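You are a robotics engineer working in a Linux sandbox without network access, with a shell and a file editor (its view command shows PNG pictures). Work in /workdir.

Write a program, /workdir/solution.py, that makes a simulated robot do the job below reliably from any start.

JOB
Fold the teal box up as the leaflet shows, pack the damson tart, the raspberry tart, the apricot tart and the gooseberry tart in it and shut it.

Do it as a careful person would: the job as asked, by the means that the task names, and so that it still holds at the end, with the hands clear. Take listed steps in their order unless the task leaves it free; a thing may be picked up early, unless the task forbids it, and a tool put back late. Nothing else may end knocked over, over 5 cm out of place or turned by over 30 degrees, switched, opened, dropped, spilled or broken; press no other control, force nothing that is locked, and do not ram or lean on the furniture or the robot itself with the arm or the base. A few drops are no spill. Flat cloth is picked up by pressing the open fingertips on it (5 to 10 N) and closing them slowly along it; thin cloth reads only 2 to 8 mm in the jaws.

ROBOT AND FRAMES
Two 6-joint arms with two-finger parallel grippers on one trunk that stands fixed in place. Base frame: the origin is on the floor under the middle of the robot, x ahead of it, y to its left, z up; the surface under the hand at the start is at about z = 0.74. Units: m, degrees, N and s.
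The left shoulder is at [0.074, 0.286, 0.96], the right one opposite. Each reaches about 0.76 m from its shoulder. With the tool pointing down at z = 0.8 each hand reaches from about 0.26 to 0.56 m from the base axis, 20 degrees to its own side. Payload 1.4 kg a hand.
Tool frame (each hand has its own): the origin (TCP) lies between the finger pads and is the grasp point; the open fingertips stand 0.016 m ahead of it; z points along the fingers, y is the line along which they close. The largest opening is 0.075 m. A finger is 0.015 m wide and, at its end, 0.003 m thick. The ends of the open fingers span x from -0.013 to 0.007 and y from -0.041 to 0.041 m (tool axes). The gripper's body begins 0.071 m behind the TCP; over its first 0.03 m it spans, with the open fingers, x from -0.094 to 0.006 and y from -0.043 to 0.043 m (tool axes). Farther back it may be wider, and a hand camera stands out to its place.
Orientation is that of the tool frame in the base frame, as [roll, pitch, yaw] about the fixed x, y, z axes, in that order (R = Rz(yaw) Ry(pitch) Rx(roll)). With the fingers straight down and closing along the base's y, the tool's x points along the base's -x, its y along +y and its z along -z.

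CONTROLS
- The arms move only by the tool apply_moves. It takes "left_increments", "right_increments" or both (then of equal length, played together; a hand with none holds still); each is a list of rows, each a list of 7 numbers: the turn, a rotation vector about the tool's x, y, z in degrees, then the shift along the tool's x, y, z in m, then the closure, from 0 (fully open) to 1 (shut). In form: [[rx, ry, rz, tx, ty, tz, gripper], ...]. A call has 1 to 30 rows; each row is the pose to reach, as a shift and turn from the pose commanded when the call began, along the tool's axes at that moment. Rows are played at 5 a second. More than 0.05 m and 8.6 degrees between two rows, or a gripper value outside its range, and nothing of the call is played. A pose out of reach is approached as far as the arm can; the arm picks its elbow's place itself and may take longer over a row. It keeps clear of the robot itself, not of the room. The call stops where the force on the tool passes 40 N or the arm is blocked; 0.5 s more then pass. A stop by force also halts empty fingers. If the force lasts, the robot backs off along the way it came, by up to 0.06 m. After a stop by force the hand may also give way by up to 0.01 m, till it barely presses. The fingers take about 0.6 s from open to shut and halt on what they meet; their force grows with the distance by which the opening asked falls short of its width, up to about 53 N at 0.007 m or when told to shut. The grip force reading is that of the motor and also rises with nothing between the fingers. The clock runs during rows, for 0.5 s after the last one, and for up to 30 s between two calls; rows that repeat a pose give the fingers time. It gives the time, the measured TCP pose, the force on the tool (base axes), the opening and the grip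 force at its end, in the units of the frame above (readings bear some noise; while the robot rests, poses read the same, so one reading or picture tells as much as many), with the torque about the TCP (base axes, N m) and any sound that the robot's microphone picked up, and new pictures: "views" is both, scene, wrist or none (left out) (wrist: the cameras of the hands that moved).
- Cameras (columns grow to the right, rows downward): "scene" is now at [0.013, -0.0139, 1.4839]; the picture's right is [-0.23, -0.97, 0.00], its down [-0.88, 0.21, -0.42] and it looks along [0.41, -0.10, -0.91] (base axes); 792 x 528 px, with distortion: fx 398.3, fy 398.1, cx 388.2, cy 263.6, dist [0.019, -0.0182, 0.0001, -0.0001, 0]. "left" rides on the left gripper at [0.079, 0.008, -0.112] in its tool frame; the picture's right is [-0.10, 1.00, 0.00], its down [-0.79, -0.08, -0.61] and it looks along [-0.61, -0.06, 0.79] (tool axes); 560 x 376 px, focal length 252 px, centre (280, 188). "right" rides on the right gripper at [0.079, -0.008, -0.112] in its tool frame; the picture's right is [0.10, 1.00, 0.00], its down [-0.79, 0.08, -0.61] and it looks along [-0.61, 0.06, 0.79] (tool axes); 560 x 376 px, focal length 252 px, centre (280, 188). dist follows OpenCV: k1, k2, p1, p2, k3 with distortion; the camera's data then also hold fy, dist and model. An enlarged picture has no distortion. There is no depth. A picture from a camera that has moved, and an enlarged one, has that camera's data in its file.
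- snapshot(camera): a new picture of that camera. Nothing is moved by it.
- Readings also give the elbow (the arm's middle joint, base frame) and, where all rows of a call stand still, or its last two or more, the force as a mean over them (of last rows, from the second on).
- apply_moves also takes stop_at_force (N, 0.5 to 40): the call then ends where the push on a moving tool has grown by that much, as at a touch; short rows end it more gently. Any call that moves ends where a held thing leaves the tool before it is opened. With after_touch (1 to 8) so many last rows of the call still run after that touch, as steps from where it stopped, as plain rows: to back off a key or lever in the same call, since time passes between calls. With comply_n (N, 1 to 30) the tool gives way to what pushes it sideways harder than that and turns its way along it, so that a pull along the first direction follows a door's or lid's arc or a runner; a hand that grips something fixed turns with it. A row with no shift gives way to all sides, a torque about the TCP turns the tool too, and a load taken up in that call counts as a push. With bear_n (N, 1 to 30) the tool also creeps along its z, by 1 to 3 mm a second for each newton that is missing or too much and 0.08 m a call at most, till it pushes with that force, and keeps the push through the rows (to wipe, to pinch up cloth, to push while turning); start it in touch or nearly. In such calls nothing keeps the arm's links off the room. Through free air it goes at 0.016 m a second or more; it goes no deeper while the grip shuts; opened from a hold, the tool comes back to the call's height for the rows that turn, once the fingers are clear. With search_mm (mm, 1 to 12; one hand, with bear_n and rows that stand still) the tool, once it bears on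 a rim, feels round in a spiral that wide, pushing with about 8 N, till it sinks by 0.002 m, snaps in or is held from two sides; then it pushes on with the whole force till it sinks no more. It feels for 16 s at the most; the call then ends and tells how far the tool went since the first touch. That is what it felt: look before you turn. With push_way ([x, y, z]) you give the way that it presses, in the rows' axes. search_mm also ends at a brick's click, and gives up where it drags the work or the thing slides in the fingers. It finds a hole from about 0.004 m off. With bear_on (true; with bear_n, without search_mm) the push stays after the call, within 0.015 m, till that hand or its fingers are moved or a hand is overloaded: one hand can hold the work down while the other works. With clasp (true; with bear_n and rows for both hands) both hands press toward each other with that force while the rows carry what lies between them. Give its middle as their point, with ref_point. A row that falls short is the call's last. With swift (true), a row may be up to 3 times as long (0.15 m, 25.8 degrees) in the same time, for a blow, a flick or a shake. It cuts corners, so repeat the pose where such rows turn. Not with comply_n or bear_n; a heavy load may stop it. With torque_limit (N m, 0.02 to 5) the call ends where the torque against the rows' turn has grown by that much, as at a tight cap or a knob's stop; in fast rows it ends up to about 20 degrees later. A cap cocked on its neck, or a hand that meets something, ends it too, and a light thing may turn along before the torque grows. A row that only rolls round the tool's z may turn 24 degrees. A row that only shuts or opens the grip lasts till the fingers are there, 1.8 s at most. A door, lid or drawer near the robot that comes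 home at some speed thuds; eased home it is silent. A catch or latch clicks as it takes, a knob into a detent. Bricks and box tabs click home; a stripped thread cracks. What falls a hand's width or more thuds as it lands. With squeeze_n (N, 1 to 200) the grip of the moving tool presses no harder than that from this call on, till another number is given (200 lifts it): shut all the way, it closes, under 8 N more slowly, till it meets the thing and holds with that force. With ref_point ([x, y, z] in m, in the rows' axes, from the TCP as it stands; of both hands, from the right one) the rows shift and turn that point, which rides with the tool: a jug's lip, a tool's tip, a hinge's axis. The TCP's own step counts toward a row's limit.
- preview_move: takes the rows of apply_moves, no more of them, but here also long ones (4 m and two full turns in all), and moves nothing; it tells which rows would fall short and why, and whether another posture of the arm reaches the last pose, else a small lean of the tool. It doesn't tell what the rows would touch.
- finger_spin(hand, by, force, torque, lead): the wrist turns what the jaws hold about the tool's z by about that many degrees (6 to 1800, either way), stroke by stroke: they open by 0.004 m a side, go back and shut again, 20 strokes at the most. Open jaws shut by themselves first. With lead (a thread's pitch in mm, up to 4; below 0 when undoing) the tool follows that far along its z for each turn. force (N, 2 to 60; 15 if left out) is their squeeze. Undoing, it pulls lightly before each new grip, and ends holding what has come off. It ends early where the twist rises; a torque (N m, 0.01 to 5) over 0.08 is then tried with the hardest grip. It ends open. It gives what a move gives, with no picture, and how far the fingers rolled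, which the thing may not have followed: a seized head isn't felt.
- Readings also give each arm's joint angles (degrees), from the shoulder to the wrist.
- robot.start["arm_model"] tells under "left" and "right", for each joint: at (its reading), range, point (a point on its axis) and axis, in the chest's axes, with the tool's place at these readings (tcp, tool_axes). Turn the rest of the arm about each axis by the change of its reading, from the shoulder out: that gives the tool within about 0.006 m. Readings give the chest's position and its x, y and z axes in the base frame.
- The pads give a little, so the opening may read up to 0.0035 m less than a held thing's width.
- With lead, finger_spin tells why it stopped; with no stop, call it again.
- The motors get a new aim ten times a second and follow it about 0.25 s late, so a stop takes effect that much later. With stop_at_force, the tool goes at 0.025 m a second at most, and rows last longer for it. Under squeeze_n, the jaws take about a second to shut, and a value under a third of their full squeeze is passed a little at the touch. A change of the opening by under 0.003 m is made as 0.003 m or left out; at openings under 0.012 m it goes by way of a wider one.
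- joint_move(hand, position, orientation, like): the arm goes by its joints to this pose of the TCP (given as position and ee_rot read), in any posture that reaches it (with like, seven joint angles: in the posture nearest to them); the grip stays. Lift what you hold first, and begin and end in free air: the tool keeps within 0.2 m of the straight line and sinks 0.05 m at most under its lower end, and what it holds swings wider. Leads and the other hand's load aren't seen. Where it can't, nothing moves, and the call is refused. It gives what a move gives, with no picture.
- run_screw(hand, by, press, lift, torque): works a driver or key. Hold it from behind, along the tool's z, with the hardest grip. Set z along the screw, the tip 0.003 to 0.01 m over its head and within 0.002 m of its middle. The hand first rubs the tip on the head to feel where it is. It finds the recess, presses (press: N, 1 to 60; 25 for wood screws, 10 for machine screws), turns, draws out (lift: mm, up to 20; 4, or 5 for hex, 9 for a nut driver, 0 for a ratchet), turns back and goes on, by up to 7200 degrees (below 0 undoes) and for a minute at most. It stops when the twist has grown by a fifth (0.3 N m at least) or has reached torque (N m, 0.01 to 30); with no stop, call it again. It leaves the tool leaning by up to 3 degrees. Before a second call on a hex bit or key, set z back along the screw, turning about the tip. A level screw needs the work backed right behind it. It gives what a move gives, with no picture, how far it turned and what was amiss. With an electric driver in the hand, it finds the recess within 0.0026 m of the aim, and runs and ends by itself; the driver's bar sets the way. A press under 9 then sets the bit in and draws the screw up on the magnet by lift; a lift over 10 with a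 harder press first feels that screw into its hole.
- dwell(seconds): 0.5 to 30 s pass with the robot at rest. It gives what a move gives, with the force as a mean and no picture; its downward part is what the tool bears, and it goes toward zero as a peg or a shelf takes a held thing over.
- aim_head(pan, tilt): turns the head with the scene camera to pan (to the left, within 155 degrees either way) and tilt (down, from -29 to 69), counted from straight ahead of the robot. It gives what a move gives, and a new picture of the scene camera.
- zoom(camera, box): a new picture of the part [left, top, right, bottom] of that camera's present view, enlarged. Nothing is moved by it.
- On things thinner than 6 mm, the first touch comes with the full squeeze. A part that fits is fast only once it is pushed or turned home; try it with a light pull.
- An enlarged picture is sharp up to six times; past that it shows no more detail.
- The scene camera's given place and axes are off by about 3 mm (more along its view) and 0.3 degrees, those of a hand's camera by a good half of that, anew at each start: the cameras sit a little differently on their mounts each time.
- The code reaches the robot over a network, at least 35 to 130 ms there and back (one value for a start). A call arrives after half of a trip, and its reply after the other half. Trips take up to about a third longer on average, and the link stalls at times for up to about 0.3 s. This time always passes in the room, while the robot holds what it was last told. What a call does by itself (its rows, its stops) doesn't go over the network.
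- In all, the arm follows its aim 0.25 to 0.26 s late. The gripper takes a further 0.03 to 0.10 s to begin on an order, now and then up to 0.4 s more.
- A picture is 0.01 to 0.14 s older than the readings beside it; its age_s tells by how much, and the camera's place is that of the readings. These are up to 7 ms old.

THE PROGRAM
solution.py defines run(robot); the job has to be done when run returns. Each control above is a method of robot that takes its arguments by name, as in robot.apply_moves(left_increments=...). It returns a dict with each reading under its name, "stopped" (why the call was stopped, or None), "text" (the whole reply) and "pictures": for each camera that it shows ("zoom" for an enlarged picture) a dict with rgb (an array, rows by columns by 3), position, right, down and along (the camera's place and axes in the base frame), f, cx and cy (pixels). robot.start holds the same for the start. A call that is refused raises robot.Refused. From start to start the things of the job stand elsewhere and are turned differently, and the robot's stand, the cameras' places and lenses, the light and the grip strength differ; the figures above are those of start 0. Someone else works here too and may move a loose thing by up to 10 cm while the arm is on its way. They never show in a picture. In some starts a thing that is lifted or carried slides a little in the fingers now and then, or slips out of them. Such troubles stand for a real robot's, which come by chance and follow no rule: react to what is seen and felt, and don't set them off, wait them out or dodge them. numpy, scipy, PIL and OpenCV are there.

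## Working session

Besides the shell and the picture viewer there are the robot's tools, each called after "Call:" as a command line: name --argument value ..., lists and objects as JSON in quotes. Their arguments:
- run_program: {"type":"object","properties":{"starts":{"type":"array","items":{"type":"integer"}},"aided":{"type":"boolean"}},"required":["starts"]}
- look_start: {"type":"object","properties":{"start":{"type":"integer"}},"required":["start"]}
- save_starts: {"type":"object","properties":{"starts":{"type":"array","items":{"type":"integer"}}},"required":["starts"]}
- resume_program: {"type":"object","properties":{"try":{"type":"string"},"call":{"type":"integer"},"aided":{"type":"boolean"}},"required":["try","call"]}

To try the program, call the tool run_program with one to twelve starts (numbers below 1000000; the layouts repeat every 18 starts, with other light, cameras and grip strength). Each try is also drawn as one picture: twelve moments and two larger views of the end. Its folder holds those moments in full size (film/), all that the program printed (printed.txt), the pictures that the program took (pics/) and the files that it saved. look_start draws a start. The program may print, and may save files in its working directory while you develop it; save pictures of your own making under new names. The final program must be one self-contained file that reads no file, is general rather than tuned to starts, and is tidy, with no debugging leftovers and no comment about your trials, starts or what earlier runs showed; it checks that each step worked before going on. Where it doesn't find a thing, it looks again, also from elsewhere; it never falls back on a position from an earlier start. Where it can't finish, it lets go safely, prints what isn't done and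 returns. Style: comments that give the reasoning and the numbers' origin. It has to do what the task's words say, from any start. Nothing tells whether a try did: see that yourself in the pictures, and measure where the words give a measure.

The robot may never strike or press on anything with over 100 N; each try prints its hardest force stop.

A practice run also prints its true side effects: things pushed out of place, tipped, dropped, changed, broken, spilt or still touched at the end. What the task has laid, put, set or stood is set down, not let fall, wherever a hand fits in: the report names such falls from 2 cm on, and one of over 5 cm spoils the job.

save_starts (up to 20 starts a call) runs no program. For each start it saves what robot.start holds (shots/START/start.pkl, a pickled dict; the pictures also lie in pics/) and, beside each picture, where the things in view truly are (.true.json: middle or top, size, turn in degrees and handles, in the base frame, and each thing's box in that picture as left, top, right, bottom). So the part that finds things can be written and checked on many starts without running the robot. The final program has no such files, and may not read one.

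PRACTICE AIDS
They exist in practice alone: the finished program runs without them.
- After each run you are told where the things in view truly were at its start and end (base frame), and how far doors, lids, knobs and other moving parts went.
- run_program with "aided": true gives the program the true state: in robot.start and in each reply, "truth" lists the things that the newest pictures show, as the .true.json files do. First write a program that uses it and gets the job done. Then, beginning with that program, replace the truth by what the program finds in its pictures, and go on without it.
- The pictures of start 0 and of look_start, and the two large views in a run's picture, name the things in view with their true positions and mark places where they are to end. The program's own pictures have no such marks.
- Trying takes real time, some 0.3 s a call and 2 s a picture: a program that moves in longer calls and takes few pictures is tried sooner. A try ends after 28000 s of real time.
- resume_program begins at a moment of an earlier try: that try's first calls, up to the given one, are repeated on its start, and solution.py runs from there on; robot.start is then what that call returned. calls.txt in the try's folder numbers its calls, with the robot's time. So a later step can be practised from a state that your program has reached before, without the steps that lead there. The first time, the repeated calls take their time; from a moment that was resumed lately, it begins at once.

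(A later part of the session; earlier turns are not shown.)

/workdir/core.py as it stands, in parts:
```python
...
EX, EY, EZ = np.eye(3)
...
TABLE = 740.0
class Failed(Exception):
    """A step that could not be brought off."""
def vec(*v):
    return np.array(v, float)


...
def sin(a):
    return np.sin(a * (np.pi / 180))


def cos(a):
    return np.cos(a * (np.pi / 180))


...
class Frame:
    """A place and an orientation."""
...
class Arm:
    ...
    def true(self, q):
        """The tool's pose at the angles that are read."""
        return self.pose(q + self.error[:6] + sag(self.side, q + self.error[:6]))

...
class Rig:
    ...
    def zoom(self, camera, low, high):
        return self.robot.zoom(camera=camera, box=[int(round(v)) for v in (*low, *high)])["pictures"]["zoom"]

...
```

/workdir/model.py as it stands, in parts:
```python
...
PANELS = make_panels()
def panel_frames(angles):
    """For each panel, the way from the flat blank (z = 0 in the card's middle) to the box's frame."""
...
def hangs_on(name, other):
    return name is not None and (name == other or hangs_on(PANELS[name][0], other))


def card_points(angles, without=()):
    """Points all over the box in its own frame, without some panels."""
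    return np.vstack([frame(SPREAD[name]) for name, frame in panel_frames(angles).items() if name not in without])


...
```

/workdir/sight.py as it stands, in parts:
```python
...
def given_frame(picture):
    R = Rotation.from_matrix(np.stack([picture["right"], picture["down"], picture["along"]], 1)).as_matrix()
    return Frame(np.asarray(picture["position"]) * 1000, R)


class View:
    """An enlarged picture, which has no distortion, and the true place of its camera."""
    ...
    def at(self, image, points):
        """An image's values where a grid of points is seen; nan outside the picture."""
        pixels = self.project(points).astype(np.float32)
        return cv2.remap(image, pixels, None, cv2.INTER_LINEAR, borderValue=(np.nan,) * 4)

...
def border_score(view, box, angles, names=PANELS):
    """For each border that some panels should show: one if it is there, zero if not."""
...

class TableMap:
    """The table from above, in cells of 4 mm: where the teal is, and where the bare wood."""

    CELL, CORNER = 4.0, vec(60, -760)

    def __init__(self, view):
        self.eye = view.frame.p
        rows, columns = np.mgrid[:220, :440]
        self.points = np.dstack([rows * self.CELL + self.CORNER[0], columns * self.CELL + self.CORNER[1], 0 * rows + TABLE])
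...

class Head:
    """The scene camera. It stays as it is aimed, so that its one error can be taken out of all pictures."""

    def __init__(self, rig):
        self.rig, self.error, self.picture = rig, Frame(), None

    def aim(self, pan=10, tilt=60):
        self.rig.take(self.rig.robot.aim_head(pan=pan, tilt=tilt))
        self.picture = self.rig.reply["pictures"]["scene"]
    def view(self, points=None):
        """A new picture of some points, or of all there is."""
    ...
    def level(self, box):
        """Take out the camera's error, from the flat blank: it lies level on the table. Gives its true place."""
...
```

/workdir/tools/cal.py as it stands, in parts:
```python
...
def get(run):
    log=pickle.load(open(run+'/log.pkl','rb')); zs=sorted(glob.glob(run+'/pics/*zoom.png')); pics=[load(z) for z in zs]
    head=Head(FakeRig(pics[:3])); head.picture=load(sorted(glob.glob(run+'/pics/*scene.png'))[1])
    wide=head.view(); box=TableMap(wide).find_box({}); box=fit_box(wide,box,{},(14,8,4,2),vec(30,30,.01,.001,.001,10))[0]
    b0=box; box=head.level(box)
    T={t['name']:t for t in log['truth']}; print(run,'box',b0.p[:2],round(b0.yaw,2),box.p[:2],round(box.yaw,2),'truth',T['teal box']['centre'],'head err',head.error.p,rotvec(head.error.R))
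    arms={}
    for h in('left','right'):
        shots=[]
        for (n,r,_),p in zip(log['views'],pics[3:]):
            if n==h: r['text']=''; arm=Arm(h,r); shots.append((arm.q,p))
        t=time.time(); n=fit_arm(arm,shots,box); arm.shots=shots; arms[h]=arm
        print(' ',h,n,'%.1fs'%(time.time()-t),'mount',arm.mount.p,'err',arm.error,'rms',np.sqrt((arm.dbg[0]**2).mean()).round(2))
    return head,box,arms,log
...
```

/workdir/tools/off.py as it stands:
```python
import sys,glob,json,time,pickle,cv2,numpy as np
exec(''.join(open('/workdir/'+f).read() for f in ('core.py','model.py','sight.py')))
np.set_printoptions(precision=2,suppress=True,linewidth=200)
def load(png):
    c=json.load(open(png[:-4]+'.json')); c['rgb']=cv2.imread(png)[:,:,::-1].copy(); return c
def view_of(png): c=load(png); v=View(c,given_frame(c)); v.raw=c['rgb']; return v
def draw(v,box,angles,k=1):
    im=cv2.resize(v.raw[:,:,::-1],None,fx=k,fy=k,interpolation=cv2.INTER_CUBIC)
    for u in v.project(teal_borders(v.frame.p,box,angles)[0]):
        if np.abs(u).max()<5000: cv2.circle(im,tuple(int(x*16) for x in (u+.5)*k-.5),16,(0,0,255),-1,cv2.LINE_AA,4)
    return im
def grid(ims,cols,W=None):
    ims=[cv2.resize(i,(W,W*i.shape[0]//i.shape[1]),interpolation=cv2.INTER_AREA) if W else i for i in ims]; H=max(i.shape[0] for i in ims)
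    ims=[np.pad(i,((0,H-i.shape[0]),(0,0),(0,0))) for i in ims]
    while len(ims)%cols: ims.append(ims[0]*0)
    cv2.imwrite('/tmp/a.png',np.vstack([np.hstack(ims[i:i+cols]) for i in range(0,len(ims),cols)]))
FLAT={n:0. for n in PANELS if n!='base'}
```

View /tmp/a.png

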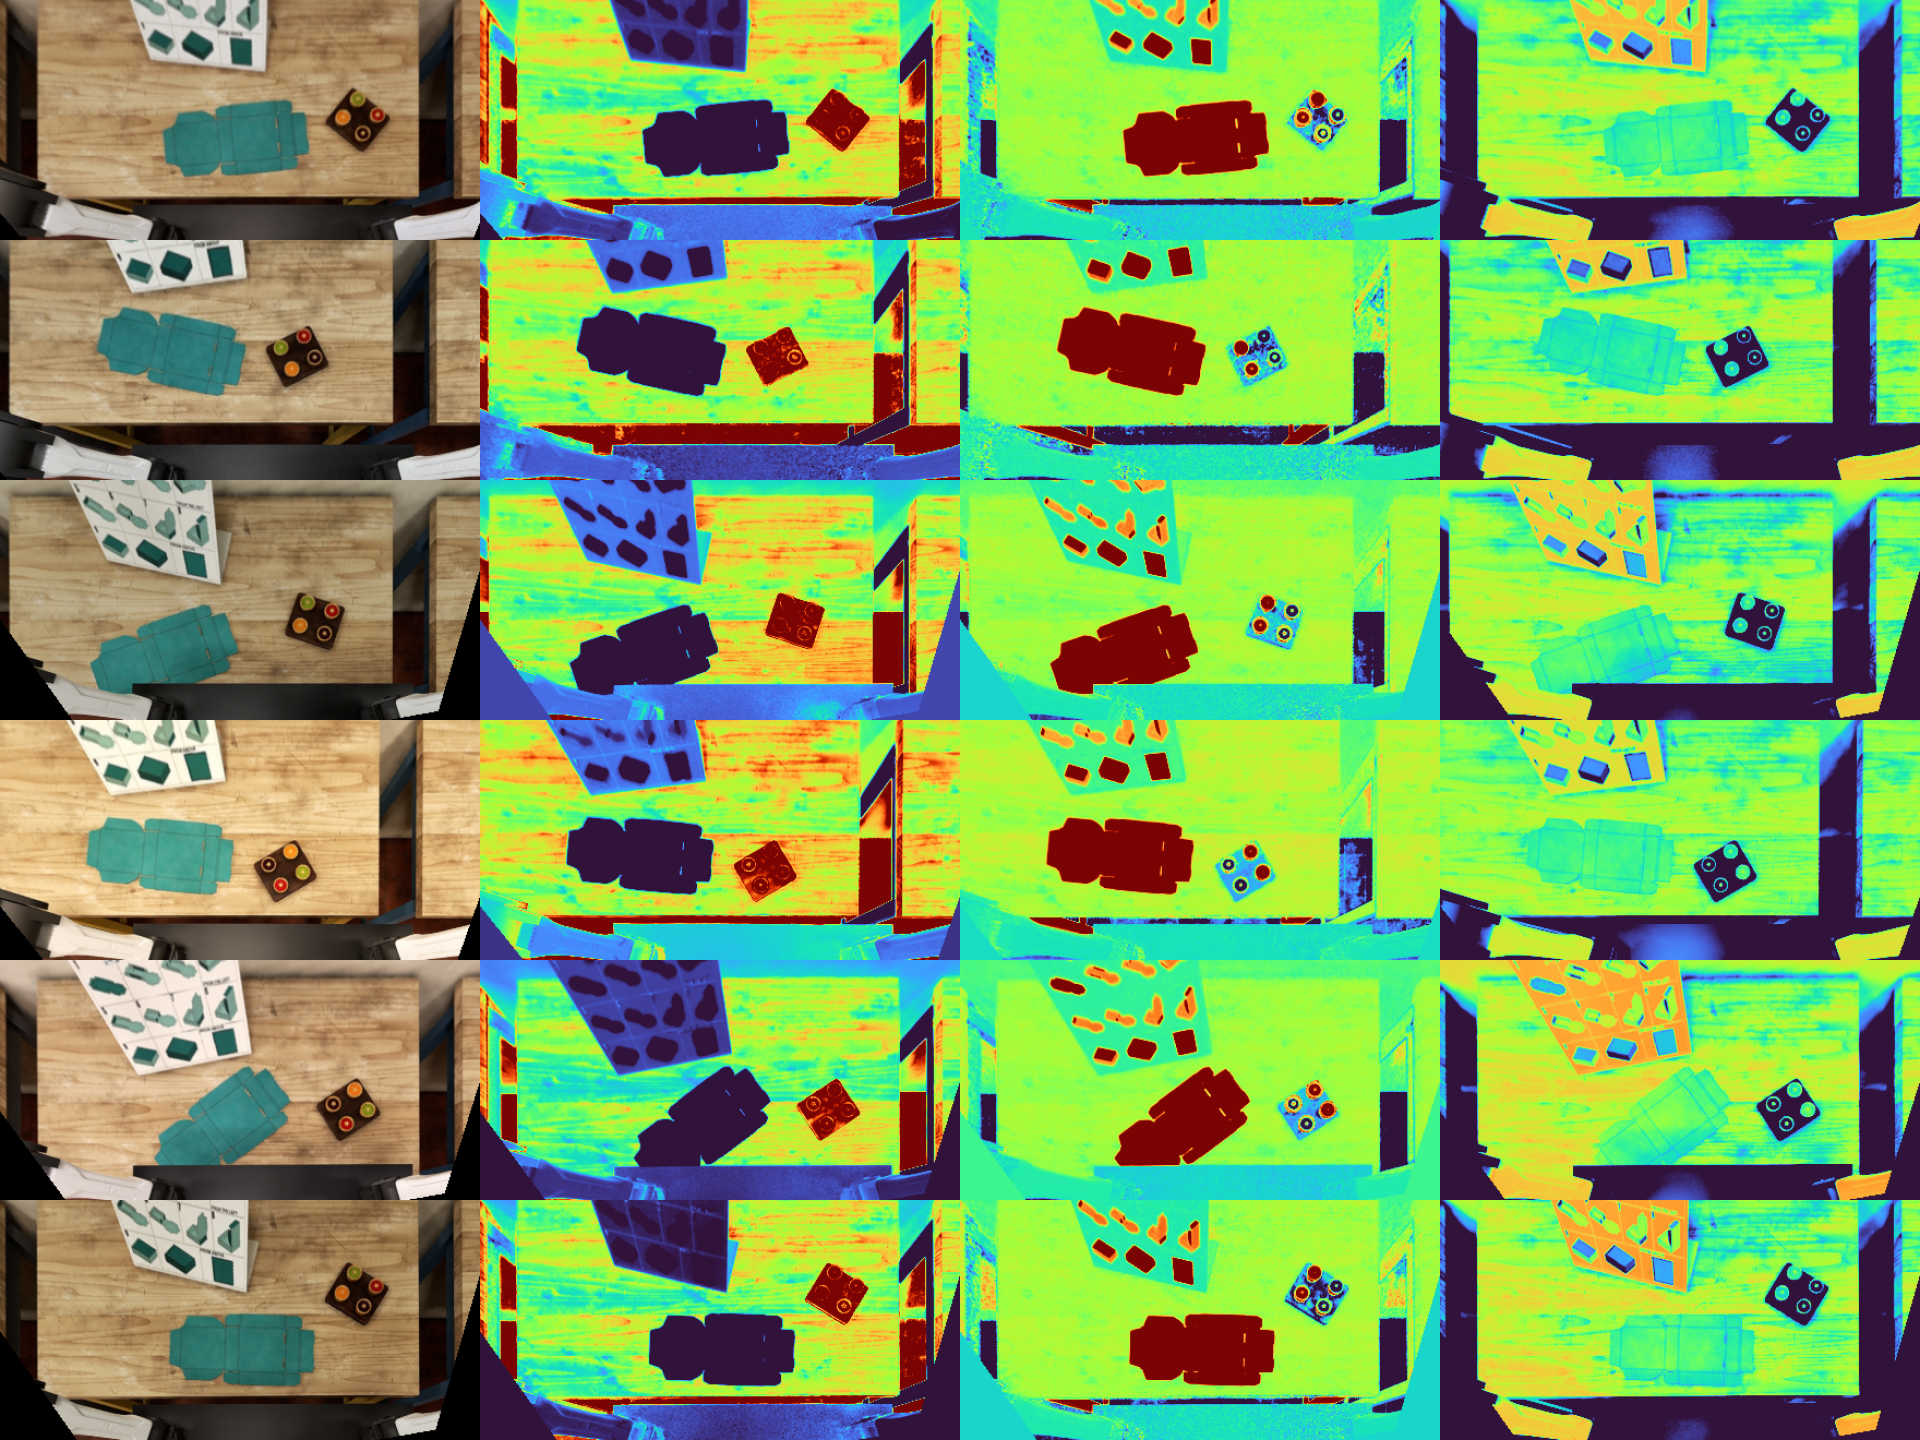

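```bash
cd /workdir && ls shots/3/pics && python3 - <<'EOF'
import json
d=json.load(open('/workdir/shots/3/pics/000_scene.true.json')); print(type(d)); 
for t in (d if isinstance(d,list) else d['things']):
    if 'teal' not in t['name']: print(t)
EOF
cat > /tmp/m.py <<'EOF'
exec(open('/workdir/tools/off.py').read())
def undist(png):
    c=load(png); K=np.array([[c['f'],0,c['cx']-.5],[0,c.get('fy',c['f']),c['cy']-.5],[0,0,1]]); K2=K.copy(); K2[1,1]=c['f']
    if 'dist' in c: c['rgb']=cv2.undistort(c['rgb'],K,np.array(c['dist']),None,K2)
    v=View(c,given_frame(c)); v.raw=c['rgb']; return v
if __name__=='__main__':
  F={}
  ring=np.array([(r*cos(a),r*sin(a),6) for r in(11,13,15) for a in range(0,360,20)])
  for s in range(18):
    v=undist('/workdir/shots/%d/pics/000_scene.png'%s); m=TableMap(v); T={t['name']:t for t in json.load(open('/workdir/shots/%d/pics/000_scene.true.json'%s))}
    L=np.log(m.rgb); w=L[...,0]-L[...,2]; ok=(w>.3)&(w<.75)&(m.rgb[...,1]>90)&(m.points[...,0]>280)&(m.points[...,0]<600)&(abs(m.points[...,1])<500); ref=np.median(L[ok],0)
    for n,t in T.items():
        if n.endswith('tart') or n=='cooling board':
            p=vec(*t['centre'])*1000; c=np.median(np.log(v.at(v.rgb,(p+ring*(1 if n.endswith('tart') else .5))[None])[0]+12),0)-ref; F.setdefault(n,[]).append([c[0]-c[1],c[1]-c[2],c[0]])
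  for n,f in F.items(): print(n,len(f),np.median(f,0),np.percentile(f,[12,88],axis=0).T.ravel())
  for s in (2,3,10,12,0,8):
    zs=sorted(glob.glob('/workdir/runs/055_start%d/pics/*zoom.png'%s)); m=TableMap(view_of(zs[0])); v=view_of(zs[2]); T={t['name']:t for t in pickle.load(open('/workdir/runs/055_start%d/log.pkl'%s,'rb'))['truth']}
    L=np.log(m.rgb); w=L[...,0]-L[...,2]; ok=(w>.3)&(w<.75)&(m.rgb[...,1]>90)&(m.points[...,0]>280)&(m.points[...,0]<600)&(abs(m.points[...,1])<500); ref=np.median(L[ok],0)
    o=[]
    for n in ('damson tart','raspberry tart','apricot tart','gooseberry tart','cooling board'):
        p=vec(*T[n]['centre'])*1000; c=np.median(np.log(v.at(v.rgb,(p+ring*(1 if n.endswith('tart') else .5))[None])[0]+12),0)-ref; o+=[c[0]-c[1],c[1]-c[2],c[0]]
    print(s,np.array(o))
EOF
python3 /tmp/m.py
```

```text
000_left.json
000_left.png
000_left.true.json
000_right.json
000_right.png
000_right.true.json
000_scene.json
000_scene.png
000_scene.true.json
<class 'dict'>
{'name': 'damson tart', 'centre': [0.489, -0.148, 0.761], 'size': [0.052, 0.051, 0.018], 'yaw': 27.0, 'tilt': 0, 'foot_top_z': [0.752, 0.77], 'box': [497, 251, 520, 272]}
{'name': 'raspberry tart', 'centre': [0.564, -0.11, 0.761], 'size': [0.052, 0.051, 0.018], 'yaw': 50.0, 'tilt': 0, 'foot_top_z': [0.752, 0.77], 'box': [487, 225, 508, 244]}
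{'name': 'apricot tart', 'centre': [0.449, -0.068, 0.761], 'size': [0.052, 0.051, 0.018], 'yaw': 73.0, 'tilt': 0, 'foot_top_z': [0.752, 0.77], 'box': [463, 258, 484, 277]}
{'name': 'gooseberry tart', 'centre': [0.524, -0.03, 0.761], 'size': [0.052, 0.051, 0.018], 'yaw': 96.0, 'tilt': 0, 'foot_top_z': [0.752, 0.77], 'box': [453, 230, 474, 249]}
{'name': 'cooling board', 'centre': [0.507, -0.089, 0.746], 'size': [0.16, 0.18, 0.012], 'yaw': 27.0, 'tilt': 0, 'foot_top_z': [0.74, 0.752], 'box': [442, 224, 528, 288]}Traceback (most recent call last):
  File "/tmp/m.py", line 10, in <module>
    v=undist('/workdir/shots/%d/pics/000_scene.png'%s); m=TableMap(v); T={t['name']:t for t in json.load(open('/workdir/shots/%d/pics/000_scene.true.json'%s))}
                                                                          ~^^^^^^^^
TypeError: string indices must be integers, not 'str'
```

View /workdir/runs/055_start10/pics/010_zoom.png

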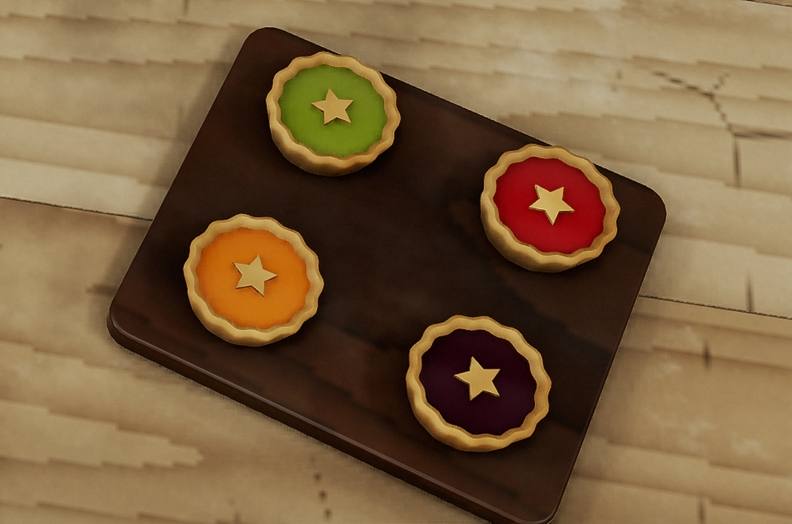

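```bash
cd /workdir && sed -i "s/'%s))}\$/'%s))['things']}/" /tmp/m.py && sed -i "s/for n in ('damson tart','raspberry tart','apricot tart','gooseberry tart','cooling board'):/for n,k in (('damson tart',1),('raspberry tart',1),('apricot tart',1),('gooseberry tart',1),('cooling board',.5),('damson tart',.15)):/; s/(p+ring\*(1 if n.endswith('tart') else .5))\[None\])\[0\]+12),0)-ref; o+=/(p+ring*(k,k,1))[None])[0]+12),0)-ref; o+=/" /tmp/m.py && python3 /tmp/m.py
```

```text
damson tart 18 [ 0.71 -0.23 -1.3 ] [ 0.41  0.79 -0.45 -0.03 -1.42 -1.11]
raspberry tart 18 [ 1.55 -0.11 -0.16] [ 1.09  1.66 -0.25  0.13 -0.35 -0.07]
apricot tart 18 [0.45 0.98 0.15] [ 0.31  0.5   0.74  1.1  -0.08  0.21]
gooseberry tart 18 [-0.23  1.06 -0.4 ] [-0.26 -0.15  0.81  1.1  -0.56 -0.24]
cooling board 11 [ 0.26 -0.02 -1.36] [ 0.21  0.29 -0.13  0.02 -1.54 -1.27]Traceback (most recent call last):
  File "/tmp/m.py", line 21, in <module>
    p=vec(*T[n]['centre'])*1000; c=np.median(np.log(v.at(v.rgb,(p+ring*(k,k,1))[None])[0]+12),0)-ref; o+=[c[0]-c[1],c[1]-c[2],c[0]]
           ~^^^
KeyError: 'cooling board'
```

```bash
cd /workdir && python3 - <<'EOF'
s=open('sight.py').read()
a=s.index("class TableMap:"); b=s.index("class Head:")
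s=s[:a]+'''def scan_angle(view, box, angles, name, low, high):
    """The angle of one panel at which its borders, and those of what hangs on it, are best seen."""
    names = [other for other in PANELS if hangs_on(other, name)]
    trials = np.arange(low, high + 1, 2.0)
    return trials[int(np.argmax([(border_score(view, box, {**angles, name: angle}, names) - 0.4).sum() for angle in trials]))]


def blobs(mask, least):
    """The outlines, as (column, row), of a mask's patches that have so many cells at least."""
    outlines = cv2.findContours(np.uint8(mask), cv2.RETR_EXTERNAL, cv2.CHAIN_APPROX_NONE)[0]
    return [outline[:, 0] for outline in outlines if cv2.contourArea(outline) >= least]


def grown(mask, cells):
    return cv2.dilate(np.uint8(mask), cv2.getStructuringElement(cv2.MORPH_ELLIPSE, (2 * cells + 1,) * 2)) > 0


class TableMap:
    """A picture of the head's, laid out on the table in cells of 4 mm."""

    CELL, CORNER = 4.0, vec(60, -760)

    def __init__(self, view):
        self.eye = view.frame.p
        rows, columns = np.mgrid[:220, :440]
        self.points = np.dstack([rows * self.CELL + self.CORNER[0], columns * self.CELL + self.CORNER[1], 0 * rows + TABLE])
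        self.teal = np.nan_to_num(view.at(view.teal, self.points))
        self.colour = np.log(np.nan_to_num(view.at(view.rgb, self.points)) + 4)

    def cells(self, points):
        """The (column, row) at which the camera sees points."""
        flat = self.eye + (points - self.eye) * (self.eye[2] - TABLE) / (self.eye[2] - points[:, 2:])
        return ((flat[:, :2] - self.CORNER) / self.CELL)[:, ::-1]

    def cover(self, box, angles):
        cover = np.zeros(self.teal.shape, np.uint8)
        for name, frame in panel_frames(angles).items():
            corners = (box * frame)([(x, y, 0) for x, y in PANELS[name][3]])
            cv2.fillPoly(cover, [np.int32(self.cells(corners) * 16)], 1, shift=4)
        return cover

    def teal_patch(self):
        """The cells of the largest patch of teal; the cut edges don't part it."""
        patches = blobs(grown(self.teal > 0.5, 2), 600)
        if not patches:
            raise Failed("the box is not to be seen")
        return cv2.fillPoly(np.zeros(self.teal.shape, np.uint8), [max(patches, key=cv2.contourArea)], 1) > 0

    def find_box(self, angles, yaws):
        """The place and turn at which the box would cover the most teal and the least else."""
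        middle, found = self.points[self.teal_patch()].mean(0), []
        image, offset = np.pad(self.teal - 0.4, 60), card_points(angles).mean(0) * (1, 1, 0)
        for yaw in yaws:
            box = level(*middle, yaw) * Frame(-offset)
            cover = self.cover(box, angles)
            left, top, width, height = cv2.boundingRect(cover)
            window = image[top + 25:top + height + 95, left + 25:left + width + 95]
            scores = cv2.matchTemplate(window, np.float32(cover[top:top + height, left:left + width]), cv2.TM_CCORR)
            _, score, _, (column, row) = cv2.minMaxLoc(scores)
            found.append((score, box + vec(row - 35, column - 35, 0) * self.CELL))
        return max(found, key=lambda entry: entry[0])[1]

    def astray(self, box, angles):
        """How much teal, in square mm, there is beside the box. An arm may hide teal, but it adds none."""
        beside = self.teal_patch() & (self.teal > 0.8) & ~grown(self.cover(box, angles), 1)
        return beside.sum() * self.CELL ** 2

    def survey(self, box, angles):
        """The table's near and far corner, the outlines of the dark boards on it, and the feet of the white signs."""
        cover = self.cover(box, angles) > 0
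        red, green, blue = (self.colour - np.median(self.colour[grown(cover, 12) & ~grown(cover, 4)], 0)).transpose(2, 0, 1)
        wood = (np.abs(red - blue) < 0.25) & (np.abs(green - (red + blue) / 2) < 0.05) & (green > -0.55)
        labels = cv2.connectedComponents(np.uint8(~grown(~(wood | grown(cover, 2)), 2)))[1]
        top = self.points[labels == np.bincount(labels[cover]).argmax()]
        near, far = np.percentile(top, 0.2, 0) - 8, np.percentile(top, 99.8, 0) + 8
        free = ((self.points > near + (12, 12, 0)) & (self.points < far - (12, 12, 0))).all(2) & ~grown(cover, 3)
        # The robot is grey too, but with its arms parked it shows only at the table's near edge.
        white = free & (red - blue < -0.25) & (green > -0.1) & (self.points[..., 0] > 400)
        dark = free & (green < -0.7) & (red - blue > -0.1)
        boards, signs = ([self.points[tuple(cv2.convexHull(outline)[:, 0].T[::-1])][:, :2] for outline in blobs(mask, 300)]
                         for mask in (dark, white))
        return near[:2], far[:2], boards, signs


# Each filling's colour as log(red / green), log(green / blue) and log(red), and the pastry's.
FILLINGS = {"damson": (0.85, 0.05, 3.95), "raspberry": (1.7, 0.2, 5.1), "apricot": (0.63, 1.25, 5.4),
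            "gooseberry": (-0.05, 1.3, 4.85)}
PASTRY = (0.25, 0.55, 5.25)


def find_tart(view, name, middle, reach, cell):
    """Where a tart stands within reach of a place at that height, and how well it fits, up to one.

    From above it is a ring of pastry round the filling, which lies 15 mm up and has a pastry star on it.
    """
    count, half = int((reach + 27) / cell), int(27 / cell)
    offsets = np.mgrid[-count:count + 1, -count:count + 1, :1].transpose(1, 2, 3, 0)[:, :, 0] * cell
    red, green, blue = np.log(np.nan_to_num(view.at(view.rgb, middle + 15 * EZ + offsets)) + 12).transpose(2, 0, 1)
    colours, radius = np.dstack([red - green, green - blue, red]), np.hypot(*np.mgrid[-half:half + 1, -half:half + 1]) * cell

    def share(colour, spread, where):
        like = np.exp(-(((colours - colour) / spread) ** 2).sum(2) / 2)
        return np.maximum(cv2.filter2D(np.float32(like), -1, np.float32(where / where.sum())), 0)

    scores = np.cbrt(share(FILLINGS[name], (0.33, 0.36, 0.5), (radius > 8) & (radius < 21))
                     * share(PASTRY, (0.2, 0.35, 0.5), (radius > 21) & (radius < 26))
                     * np.minimum(2 * share(PASTRY, (0.3, 0.4, 0.6), radius < 6), 1))
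    best = np.unravel_index(scores.argmax(), scores.shape)
    return middle + offsets[best], scores[best]


'''+s[b:]
open('sight.py','w').write(s)
EOF
sed -i 's/find_box({})/find_box({},range(-180,180,4))/' tools/cal.py
cat >> tools/off.py <<'EOF'
def undist(png):
    c=load(png); K=np.array([[c['f'],0,c['cx']-.5],[0,c.get('fy',c['f']),c['cy']-.5],[0,0,1]]); K2=K.copy(); K2[1,1]=c['f']
    if 'dist' in c: c['rgb']=cv2.undistort(c['rgb'],K,np.array(c['dist']),None,K2)
    v=View(c,given_frame(c)); v.raw=c['rgb']; return v
def true_things(s): return {t['name']:t for t in json.load(open('/workdir/shots/%d/pics/000_scene.true.json'%s))['things']}
LAYOUTS=[(368,126,37),(476,154,-13),(435,58,6),(518,296,-12),(325,297,14),(426,81,-25),(347,221,-36),(488,114,-16),(388,35,-2),(341,189,35),(314,326,19),(344,268,-15),(434,338,-5),(408,82,13),(468,136,-23),(328,156,-5),(350,87,52),(463,248,17)]
EOF
cat > /tmp/m.py <<'EOF'
exec(open('/workdir/tools/off.py').read())
ims=[]; ENV={}
for s in range(18):
    w=glob.glob('/workdir/runs/055_start%d/pics/*zoom.png'%s); v=view_of(sorted(w)[0]) if w else undist('/workdir/shots/%d/pics/000_scene.png'%s)
    m=TableMap(v); T=true_things(s); box=level(*LAYOUTS[s][:2],740,LAYOUTS[s][2]); near,far,boards,signs=m.survey(box,{})
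    im=np.uint8(np.exp(m.colour)-3.9)[:,:,::-1].copy(); C=lambda P:np.int32(m.cells(np.c_[P,[740]*len(P)]))
    cv2.rectangle(im,*map(tuple,C(np.array([near,far])).tolist()),(0,255,0),1); cv2.polylines(im,[C(b) for b in boards],True,(255,0,0),1); cv2.polylines(im,[C(b) for b in signs],True,(0,0,255),1)
    ims.append(im[::-1,::-1]); o=[]
    for n in FILLINGS:
        t=time.time(); p,sc=find_tart(v,n,vec(450,-150,752),400,2); o+=[np.linalg.norm(p[:2]-vec(*T[n+' tart']['centre'][:2])*1000),sc]
    if w:
      v2=view_of(sorted(w)[2])
      for n in FILLINGS:
        c=vec(*T[n+' tart']['centre'])*1000-9*EZ; p,sc=find_tart(v2,n,c,100,1); o+=[*(p-c)[:2],sc]
    print(s,near,far,len(boards),len(signs),'%.2fs'%(time.time()-t),np.array(o)); ENV[s]=dict(near=near,far=far,boards=boards,signs=signs,tarts={n:vec(*T[n+' tart']['centre'])*1000-9*EZ for n in FILLINGS})
grid(ims,4,480); pickle.dump(ENV,open('/workdir/tools/env0.pkl','wb'))
EOF
python3 /tmp/m.py
```

```text
0 [ 124. -540.] [872. 860.] 1 1 0.16s [1.   0.76 1.   0.64 1.   0.85 1.   0.9  1.   1.   0.62 0.   1.   0.58 2.   1.   0.84 1.   0.   0.87]
1 [ 220. -432.] [944. 512.] 1 2 0.06s [3.16 0.79 3.16 0.61 3.61 0.69 3.16 0.63]
2 [ 216. -536.] [944. 860.] 1 1 0.17s [ 1.41  0.71  2.24  0.56  2.24  0.84  2.24  0.87 -1.    1.    0.71 -2.    1.    0.63 -2.    1.    0.84 -1.    2.    0.87]
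3 [ 268. -464.] [944. 960.] 1 1 0.17s [ 2.24  0.73  2.83  0.61  2.24  0.85  0.    0.86  1.   -2.    0.7   2.   -1.    0.65  1.   -1.    0.83  1.   -1.    0.88]
4 [ 152. -432.] [944. 632.] 3 3 0.05s [ 4.47  0.63  3.16  0.59 88.28  0.48  4.47  0.85]
5 [ 188. -584.] [912. 412.] 1 2 0.06s [3.61 0.57 3.61 0.5  4.47 0.77 2.24 0.86]
6 [ 172. -492.] [596.   520.31] 1 1 0.05s [10.    0.7   8.49  0.61  8.94  0.83  7.21  0.83]
7 [ 268. -536.] [944. 448.] 1 1 0.06s [5.39 0.53 5.39 0.38 4.47 0.65 4.47 0.66]
8 [ 216. -556.] [944. 860.] 1 1 0.16s [4.12 0.79 4.12 0.65 2.83 0.81 4.24 0.88 4.   2.   0.76 3.   1.   0.71 3.   1.   0.81 4.   2.   0.87]
9 [92. -4.] [520. 496.] 0 0 0.05s [7.21 0.78 7.21 0.63 7.07 0.85 7.07 0.58]
10 [ 132. -732.] [944. 996.] 4 1 0.17s [ 4.12  0.79  4.47  0.69  3.    0.86  5.39  0.85  5.   -1.    0.7   5.   -1.    0.71  4.    0.    0.83  5.   -1.    0.88]
11 [ 192. -464.] [940. 628.] 2 2 0.05s [1.41 0.65 2.24 0.51 1.   0.73 1.41 0.79]
12 [ 224. -476.] [ 944. 1004.] 2 1 0.14s [ 3.61  0.72  3.61  0.68  2.24  0.83  4.24  0.81  3.   -2.    0.58  3.   -2.    0.68  3.   -2.    0.76  3.   -2.    0.76]
13 [ 220. -536.] [944. 416.] 1 1 0.05s [ 1.    0.68  1.41  0.57 25.3   0.46  3.16  0.81]
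14 [ 224. -664.] [944. 480.] 3 2 0.05s [3.16 0.76 3.   0.57 3.   0.74 4.12 0.85]
15 [ 192. -440.] [944. 580.] 2 2 0.05s [9.9  0.72 8.49 0.65 8.6  0.87 7.81 0.84]
16 [  60. -532.] [920. 476.] 1 2 0.05s [4.24 0.75 3.61 0.64 5.66 0.65 2.24 0.87]
17 [ 216. -480.] [944. 660.] 5 2 0.05s [2.   0.74 3.61 0.62 1.41 0.84 1.41 0.87]
```

View /tmp/a.png

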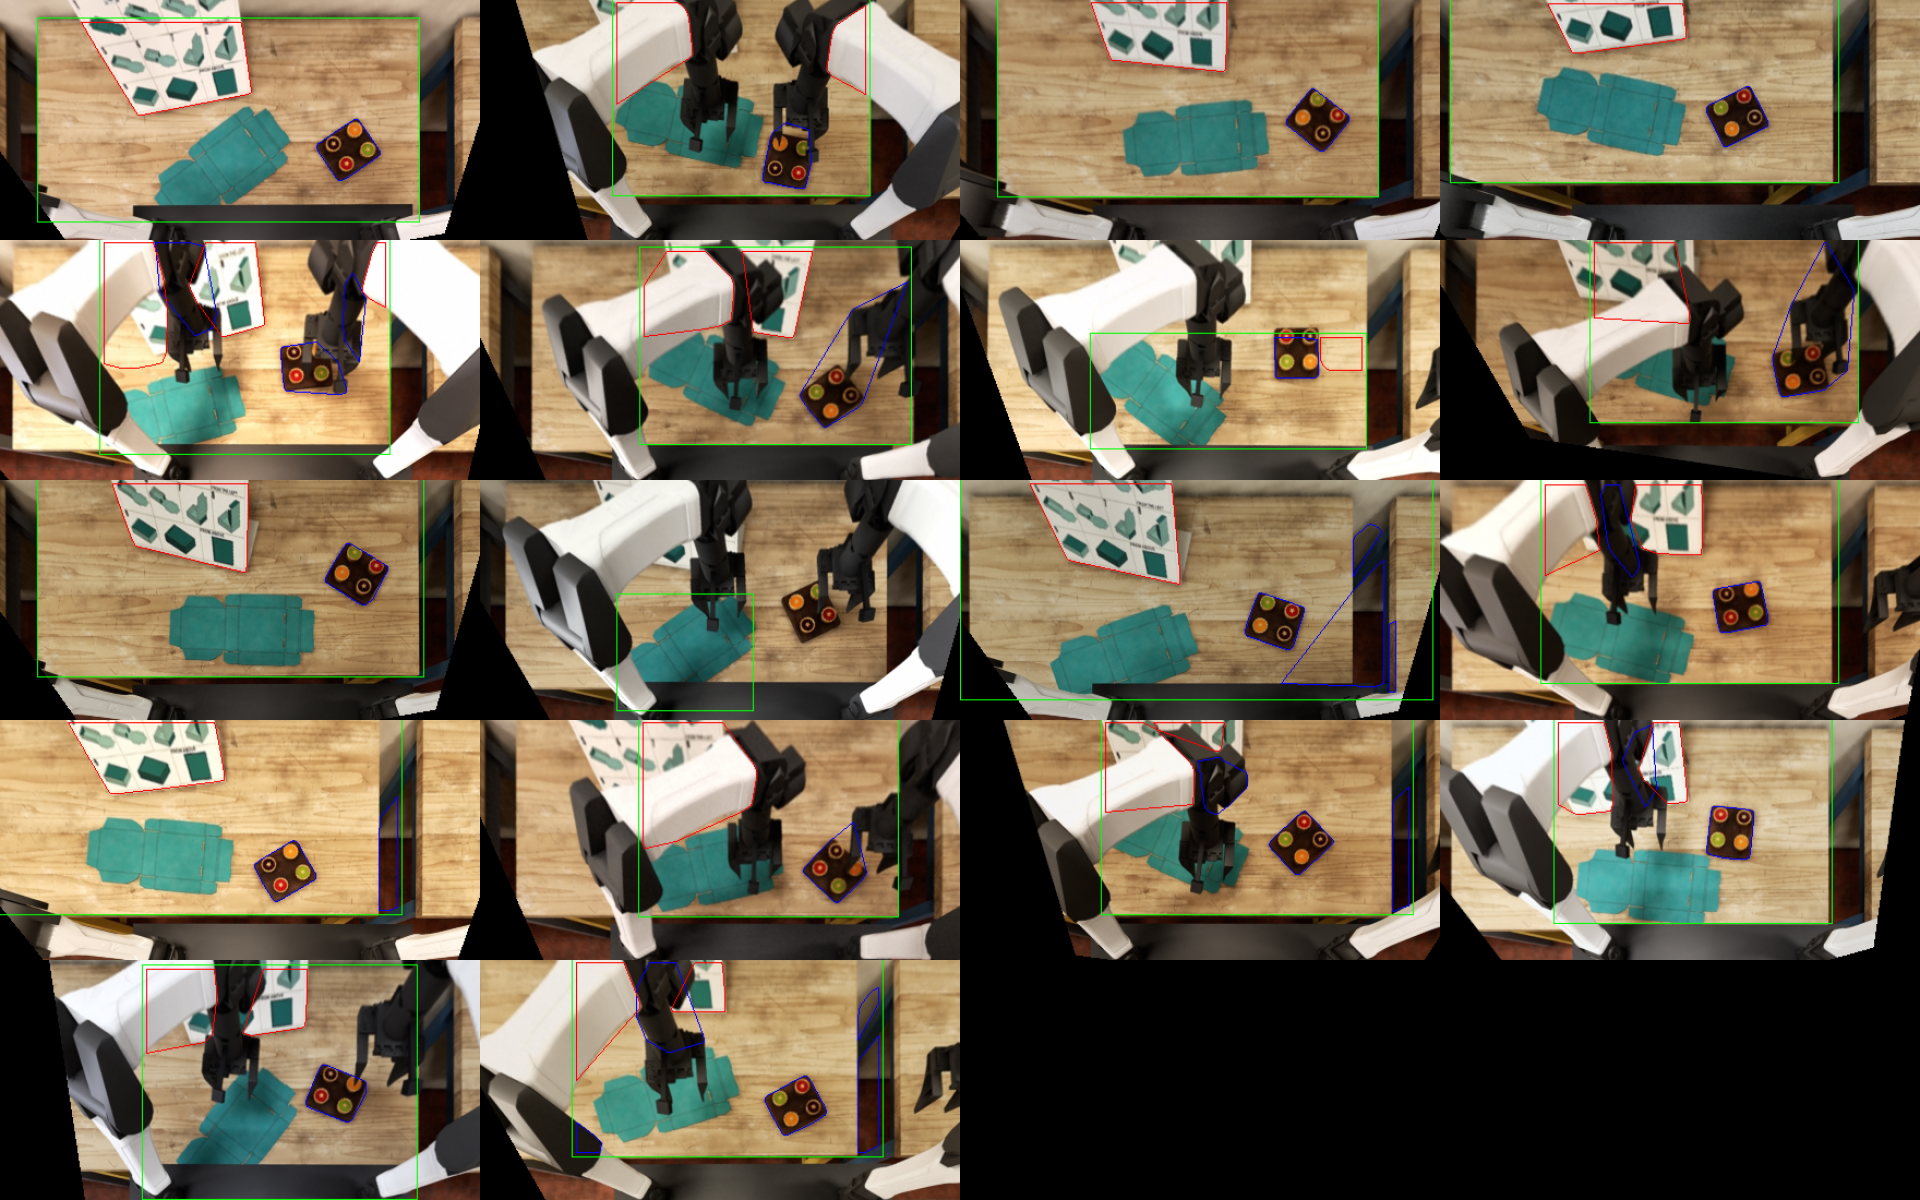

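```bash
cd /workdir && cat > /tmp/n.py <<'EOF'
exec(open('/workdir/tools/off.py').read())
for s in range(18):
    T=true_things(s); o=[(n,t['centre'],t['size'],t['yaw']) for n,t in T.items() if 'eaf' in n or 'sign' in n or 'card' in n]
    for c in('left','right'):
        o+=[(t['name'],t['centre'],t['size'],t['yaw']) for t in json.load(open('/workdir/shots/%d/pics/000_%s.true.json'%(s,c)))['things'] if 'eaf' in t['name']]
    v=undist('/workdir/shots/%d/pics/000_scene.png'%s); m=TableMap(v); c=m.cover(level(*LAYOUTS[s][:2],740,LAYOUTS[s][2]),{})>0
    w=m.colour[...,0]-m.colour[...,2]; ok=(w>.2)&(m.colour[...,1]>4.4)&grown(c,12)&~grown(c,4)
    print(s,o[:1],np.exp(np.median(m.colour[ok],0)).round())
v=undist('/workdir/shots/6/pics/000_scene.png'); m=TableMap(v); print(np.exp(m.colour[100:135:8,95:125:10]).round().reshape(-1,9), np.exp(m.colour[160,230:260:4]).round().ravel())
EOF
python3 /tmp/n.py
```

```text
0 [] [194. 153. 110.]
1 [] [173. 141.  96.]
2 [] [199. 173. 130.]
3 [] [198. 173. 131.]
4 [] [252. 213. 151.]
5 [] [181. 144. 100.]
6 [] [215. 180. 128.]
7 [] [161. 127.  84.]
8 [] [171. 140.  97.]
9 [] [181. 148. 106.]
10 [] [166. 140. 101.]
11 [] [206. 164. 114.]
12 [] [228. 198. 148.]
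13 [] [175. 137.  95.]
14 [] [182. 143.  97.]
15 [] [216. 193. 151.]
16 [] [181. 154. 120.]
17 [] [210. 180. 129.]
[[234. 203. 149. 217. 182. 125.  57.  29.  13.]
 [240. 213. 166. 224. 195. 144. 250. 145.  31.]
 [244. 219. 173. 231. 203. 153.  68.  33.  12.]
 [241. 215. 169. 217. 187. 135.  64.  31.  11.]
 [237. 211. 163. 231. 203. 151.  63.  25.  20.]] [238. 228. 216. 245. 236. 225. 233. 223. 211. 236. 226. 214. 235. 224. 212. 235. 224. 211. 233. 223. 210. 232. 221. 208.]
```

```bash
cd /workdir && nproc && for r in 034 041 044 045 050; do echo "== $r"; sed -n '/^def main/,$p' runs/${r}_start2/solution.py | cut -c1-260; done; grep -n -A12 'def raise_side' runs/034_start2/solution.py; grep -v '^$' runs/041_start2/printed.txt | cut -c1-200 | tail -28
```

```text
2
== 034
def main(job):
    goal=level(335,230,740,0)
    job.raise_side('sideL',goal)
    job.raise_side('sideR',goal)
    job.fold_ear('fearL')
    job.fold_ear('fearR')
== 041
def main(job):
    job.box=level(347.2,249.5,740,-2.6); job.look(); rig,r=job.rig,job.right
    t=r.way.tool; b=job.box
    rig.move(r,[Way(t+8*EY+3*EZ,30),Way(t+8*EY+60*EZ,30)],step=10)
    rig.jaws(r,0,squeeze_n=30)
    job.look(); b=job.box
    R=r.way.tool.R
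    for f in (0,5,10,15,20,28):
        rig.move(r,[Way(placed(b((0,-83.3,52 if f else 60)),R,TIP),0,-f*EZ)]*2,step=5)
    rig.move(r,[Way(placed(b((0,-83.3,80)),R,TIP),0)]*2,step=10)
    rig.jaws(job.left,30); rig.move(job.left,[Way(job.left.way.tool+60*EZ)])
    rig.travel(r,Frame((200,-400,1000),axes(-EZ,vec(-1,.5,0))),900)
    rig.travel(job.left,Frame((150,550,1000),axes(-EZ,vec(-.76,-.64,0))),900)
    snap(job,(0,-60,20),180)
== 044
def main(job):
    job.box=level(347.7,248.8,740,-2.7); job.angles.update(sideL=89,sideR=88.5,fearL=90,fearR=90,front=89.5,top=86,inner=93); job.look(); rig=job.rig
    VERBOSE[0]=0
    def say(s): print('#'+s,state(job)[0])
    def see(): job.park(job.left); rig.take(rig.robot.aim_head(pan=25,tilt=60)); job.look()
    job.press_top(6); say('held')
    job.fold_ear('bearR',0); say('earR'); job.fold_ear('bearL',0); say('earL')
    job.lift(job.right,25); job.park(job.right); job.look()
    VERBOSE[0]=1; job.raise_back(level(335,200,740,0)); VERBOSE[0]=0
    see(); say('back')
    for name,places in (('wingR',[(0,230),(1,200),(1,260)]),('wingL',[(0,230),(1,200),(1,260)]),('flap',[(0,0),(1,-40),(1,40)])):
        job.raise_panel(name,places,147,70); say(name)
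    see(); job.set_down(level(335,200,740,0)); see()
== 045
def main(job):
    job.box=level(349.2,250,740,-3.4); job.angles.update(sideL=89,sideR=88.5,fearL=90,fearR=90,front=89.5,top=86,inner=93,bearR=85,bearL=88); job.look(); rig=job.rig
    VERBOSE[0]=0
    def say(s): print('#'+s,state(job)[0])
    def see(): job.park(job.left); rig.take(rig.robot.aim_head(pan=25,tilt=60)); job.look()
    W=[(0,225),(0.5,195),(0.5,255)]
    for name in ('wingR','wingL'): job.pinch(job.left,name,W); say(name); job.look()
    job.raise_back(level(345,200,740,12))
    see(); say('back')
    for name,places in (('wingR',W),('wingL',W),('flap',[(0,0),(1,-40),(1,40)])):
        job.bend(job.left,name,job.from_edge(name,places),148); say(name); see(); say(name)
== 050
def main(job):
    job.box=level(348,202,740,12); job.angles.update(sideL=89,sideR=88.5,fearL=90,fearR=90,front=89.5,top=86,inner=93,bearR=85,bearL=88,wingL=17,wingR=86,back=32,lid=-3); job.look(); rig=job.rig
    VERBOSE[0]=0
    job.shift_box(level(420,220,740,30)); see(job,'shift')
    job.bend(job.left,'wingL',job.from_edge('wingL',[(0,235),(1,205),(1,260)]),148); see(job,'wing')
    job.shift_box(level(420,140,740,15)); see(job,'shift')
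    job.bend(job.left,'flap',job.from_edge('flap',[(0,0),(1,-40),(1,40)]),148); see(job,'flap')
533:    def raise_side(self, name, goal):
534-        places = [(abs(along) / 50, along) for along in (-60, 0, 60)]
535-        for _ in range(5):
536-            self.look()
537-            angle = self.angles[name]
538-            if angle > 72:
539-                return
540-            if angle < 14:
541-                self.pinch(self.left, name, places)
542-            else:
543-                self.bend(self.left, name, self.from_edge(name, places), 134, goal, seconds=7)
544-        raise Failed("a side does not stay up")
545-
main:r t227 box 347.5 248.9 y-2.8 t0 | front=89.6 top=74.6 inner=104.3 sideR=88.5 sideL=89.2 fearL=89.6 | at [ -4.6 -85.7  66.7] e [-0.2 -1.8 -0.8] F [ 1.  1. -2.] o30.1 g0  
main:r t229 box 347.6 248.9 y-2.8 t0 |  | at [ -5.8 -84.3  68.7] e [-1.3 -0.4  1.2] F [-1. -4. -1.] o0.0 g6  
main:r t230 box 347.6 248.9 y-2.8 t0 |  | at [ -1.6 -84.3  60.9] e [-1.6 -1.   0.9] F [-1.  0.  1.] o0.0 g7  
main:r t232 box 347.7 248.9 y-2.8 t0 | top=80.5 inner=98.5 | at [ -2.6 -84.7  57. ] e [-2.5 -1.5  5. ] F [-1.  4. 15.] o0.0 g6  CLICK
main:r t233 box 347.8 248.9 y-2.7 t0 | front=90.2 | at [ -3.  -84.8  55.2] e [-2.8 -1.5  3.2] F [-4.  1. 22.] o0.0 g6  
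main:r t235 box 347.8 249.1 y-2.7 t0 |  | at [ -4.2 -86.5  52.1] e [-4.  -3.   0.1] F [-4. -3. 26.] o0.0 g7  
main:r t236 box 347.8 249.1 y-2.7 t0 |  | at [ -5.2 -88.4  46.6] e [-5.  -4.9 -5.4] F [-3.  1. 29.] o0.0 g7  
main:r t238 box 347.8 249.1 y-2.7 t0 | top=84.8 inner=94.3 | at [ -6.1 -89.3  43.9] e [-5.9 -5.8 -8.1] F [-4. -2. 38.] o0.0 g7  
main:r t241 box 347.8 248.9 y-2.7 t0 | front=89.4 top=85.8 inner=93.3 fearL=89.6 | at [ -1.5 -83.   80.1] e [-1.2  0.3  0.1] F [-1. -2. -1.] o0.0 g6  
main:l t242 box 347.8 248.9 y-2.7 t0 |  | at [-84.2  60.   24.9] e [0.1 0.1 0.1] F [0. 1. 0.] o30.4 g0  
main:l t243 box 347.8 248.9 y-2.7 t0 |  | at [-85.1  59.7  83.6] e [-0.8 -0.3 -1.2] F [ 0. -1. -2.] o30.4 g0  
main:r t250 box 347.8 248.9 y-2.7 t0 |  | at [-116.9 -655.8  243.9] e [-0.  -0.6 -0.1] F [ 2. -2.  1.] o0.0 g7  
main:l t254 box 347.7 248.8 y-2.7 t0 | top=74.8 inner=104.0 sideR=88.5 | at [-211.1  292.1  242.7] e [ 0.8  0.7 -1.3] F [0. 1. 2.] o30.4 g0  
END t254 box 347.7 248.8 y-2.7 t0 | front=89.6 top=74.8 inner=104.0 sideR=88.5 sideL=89.1 fearL=89.6
```

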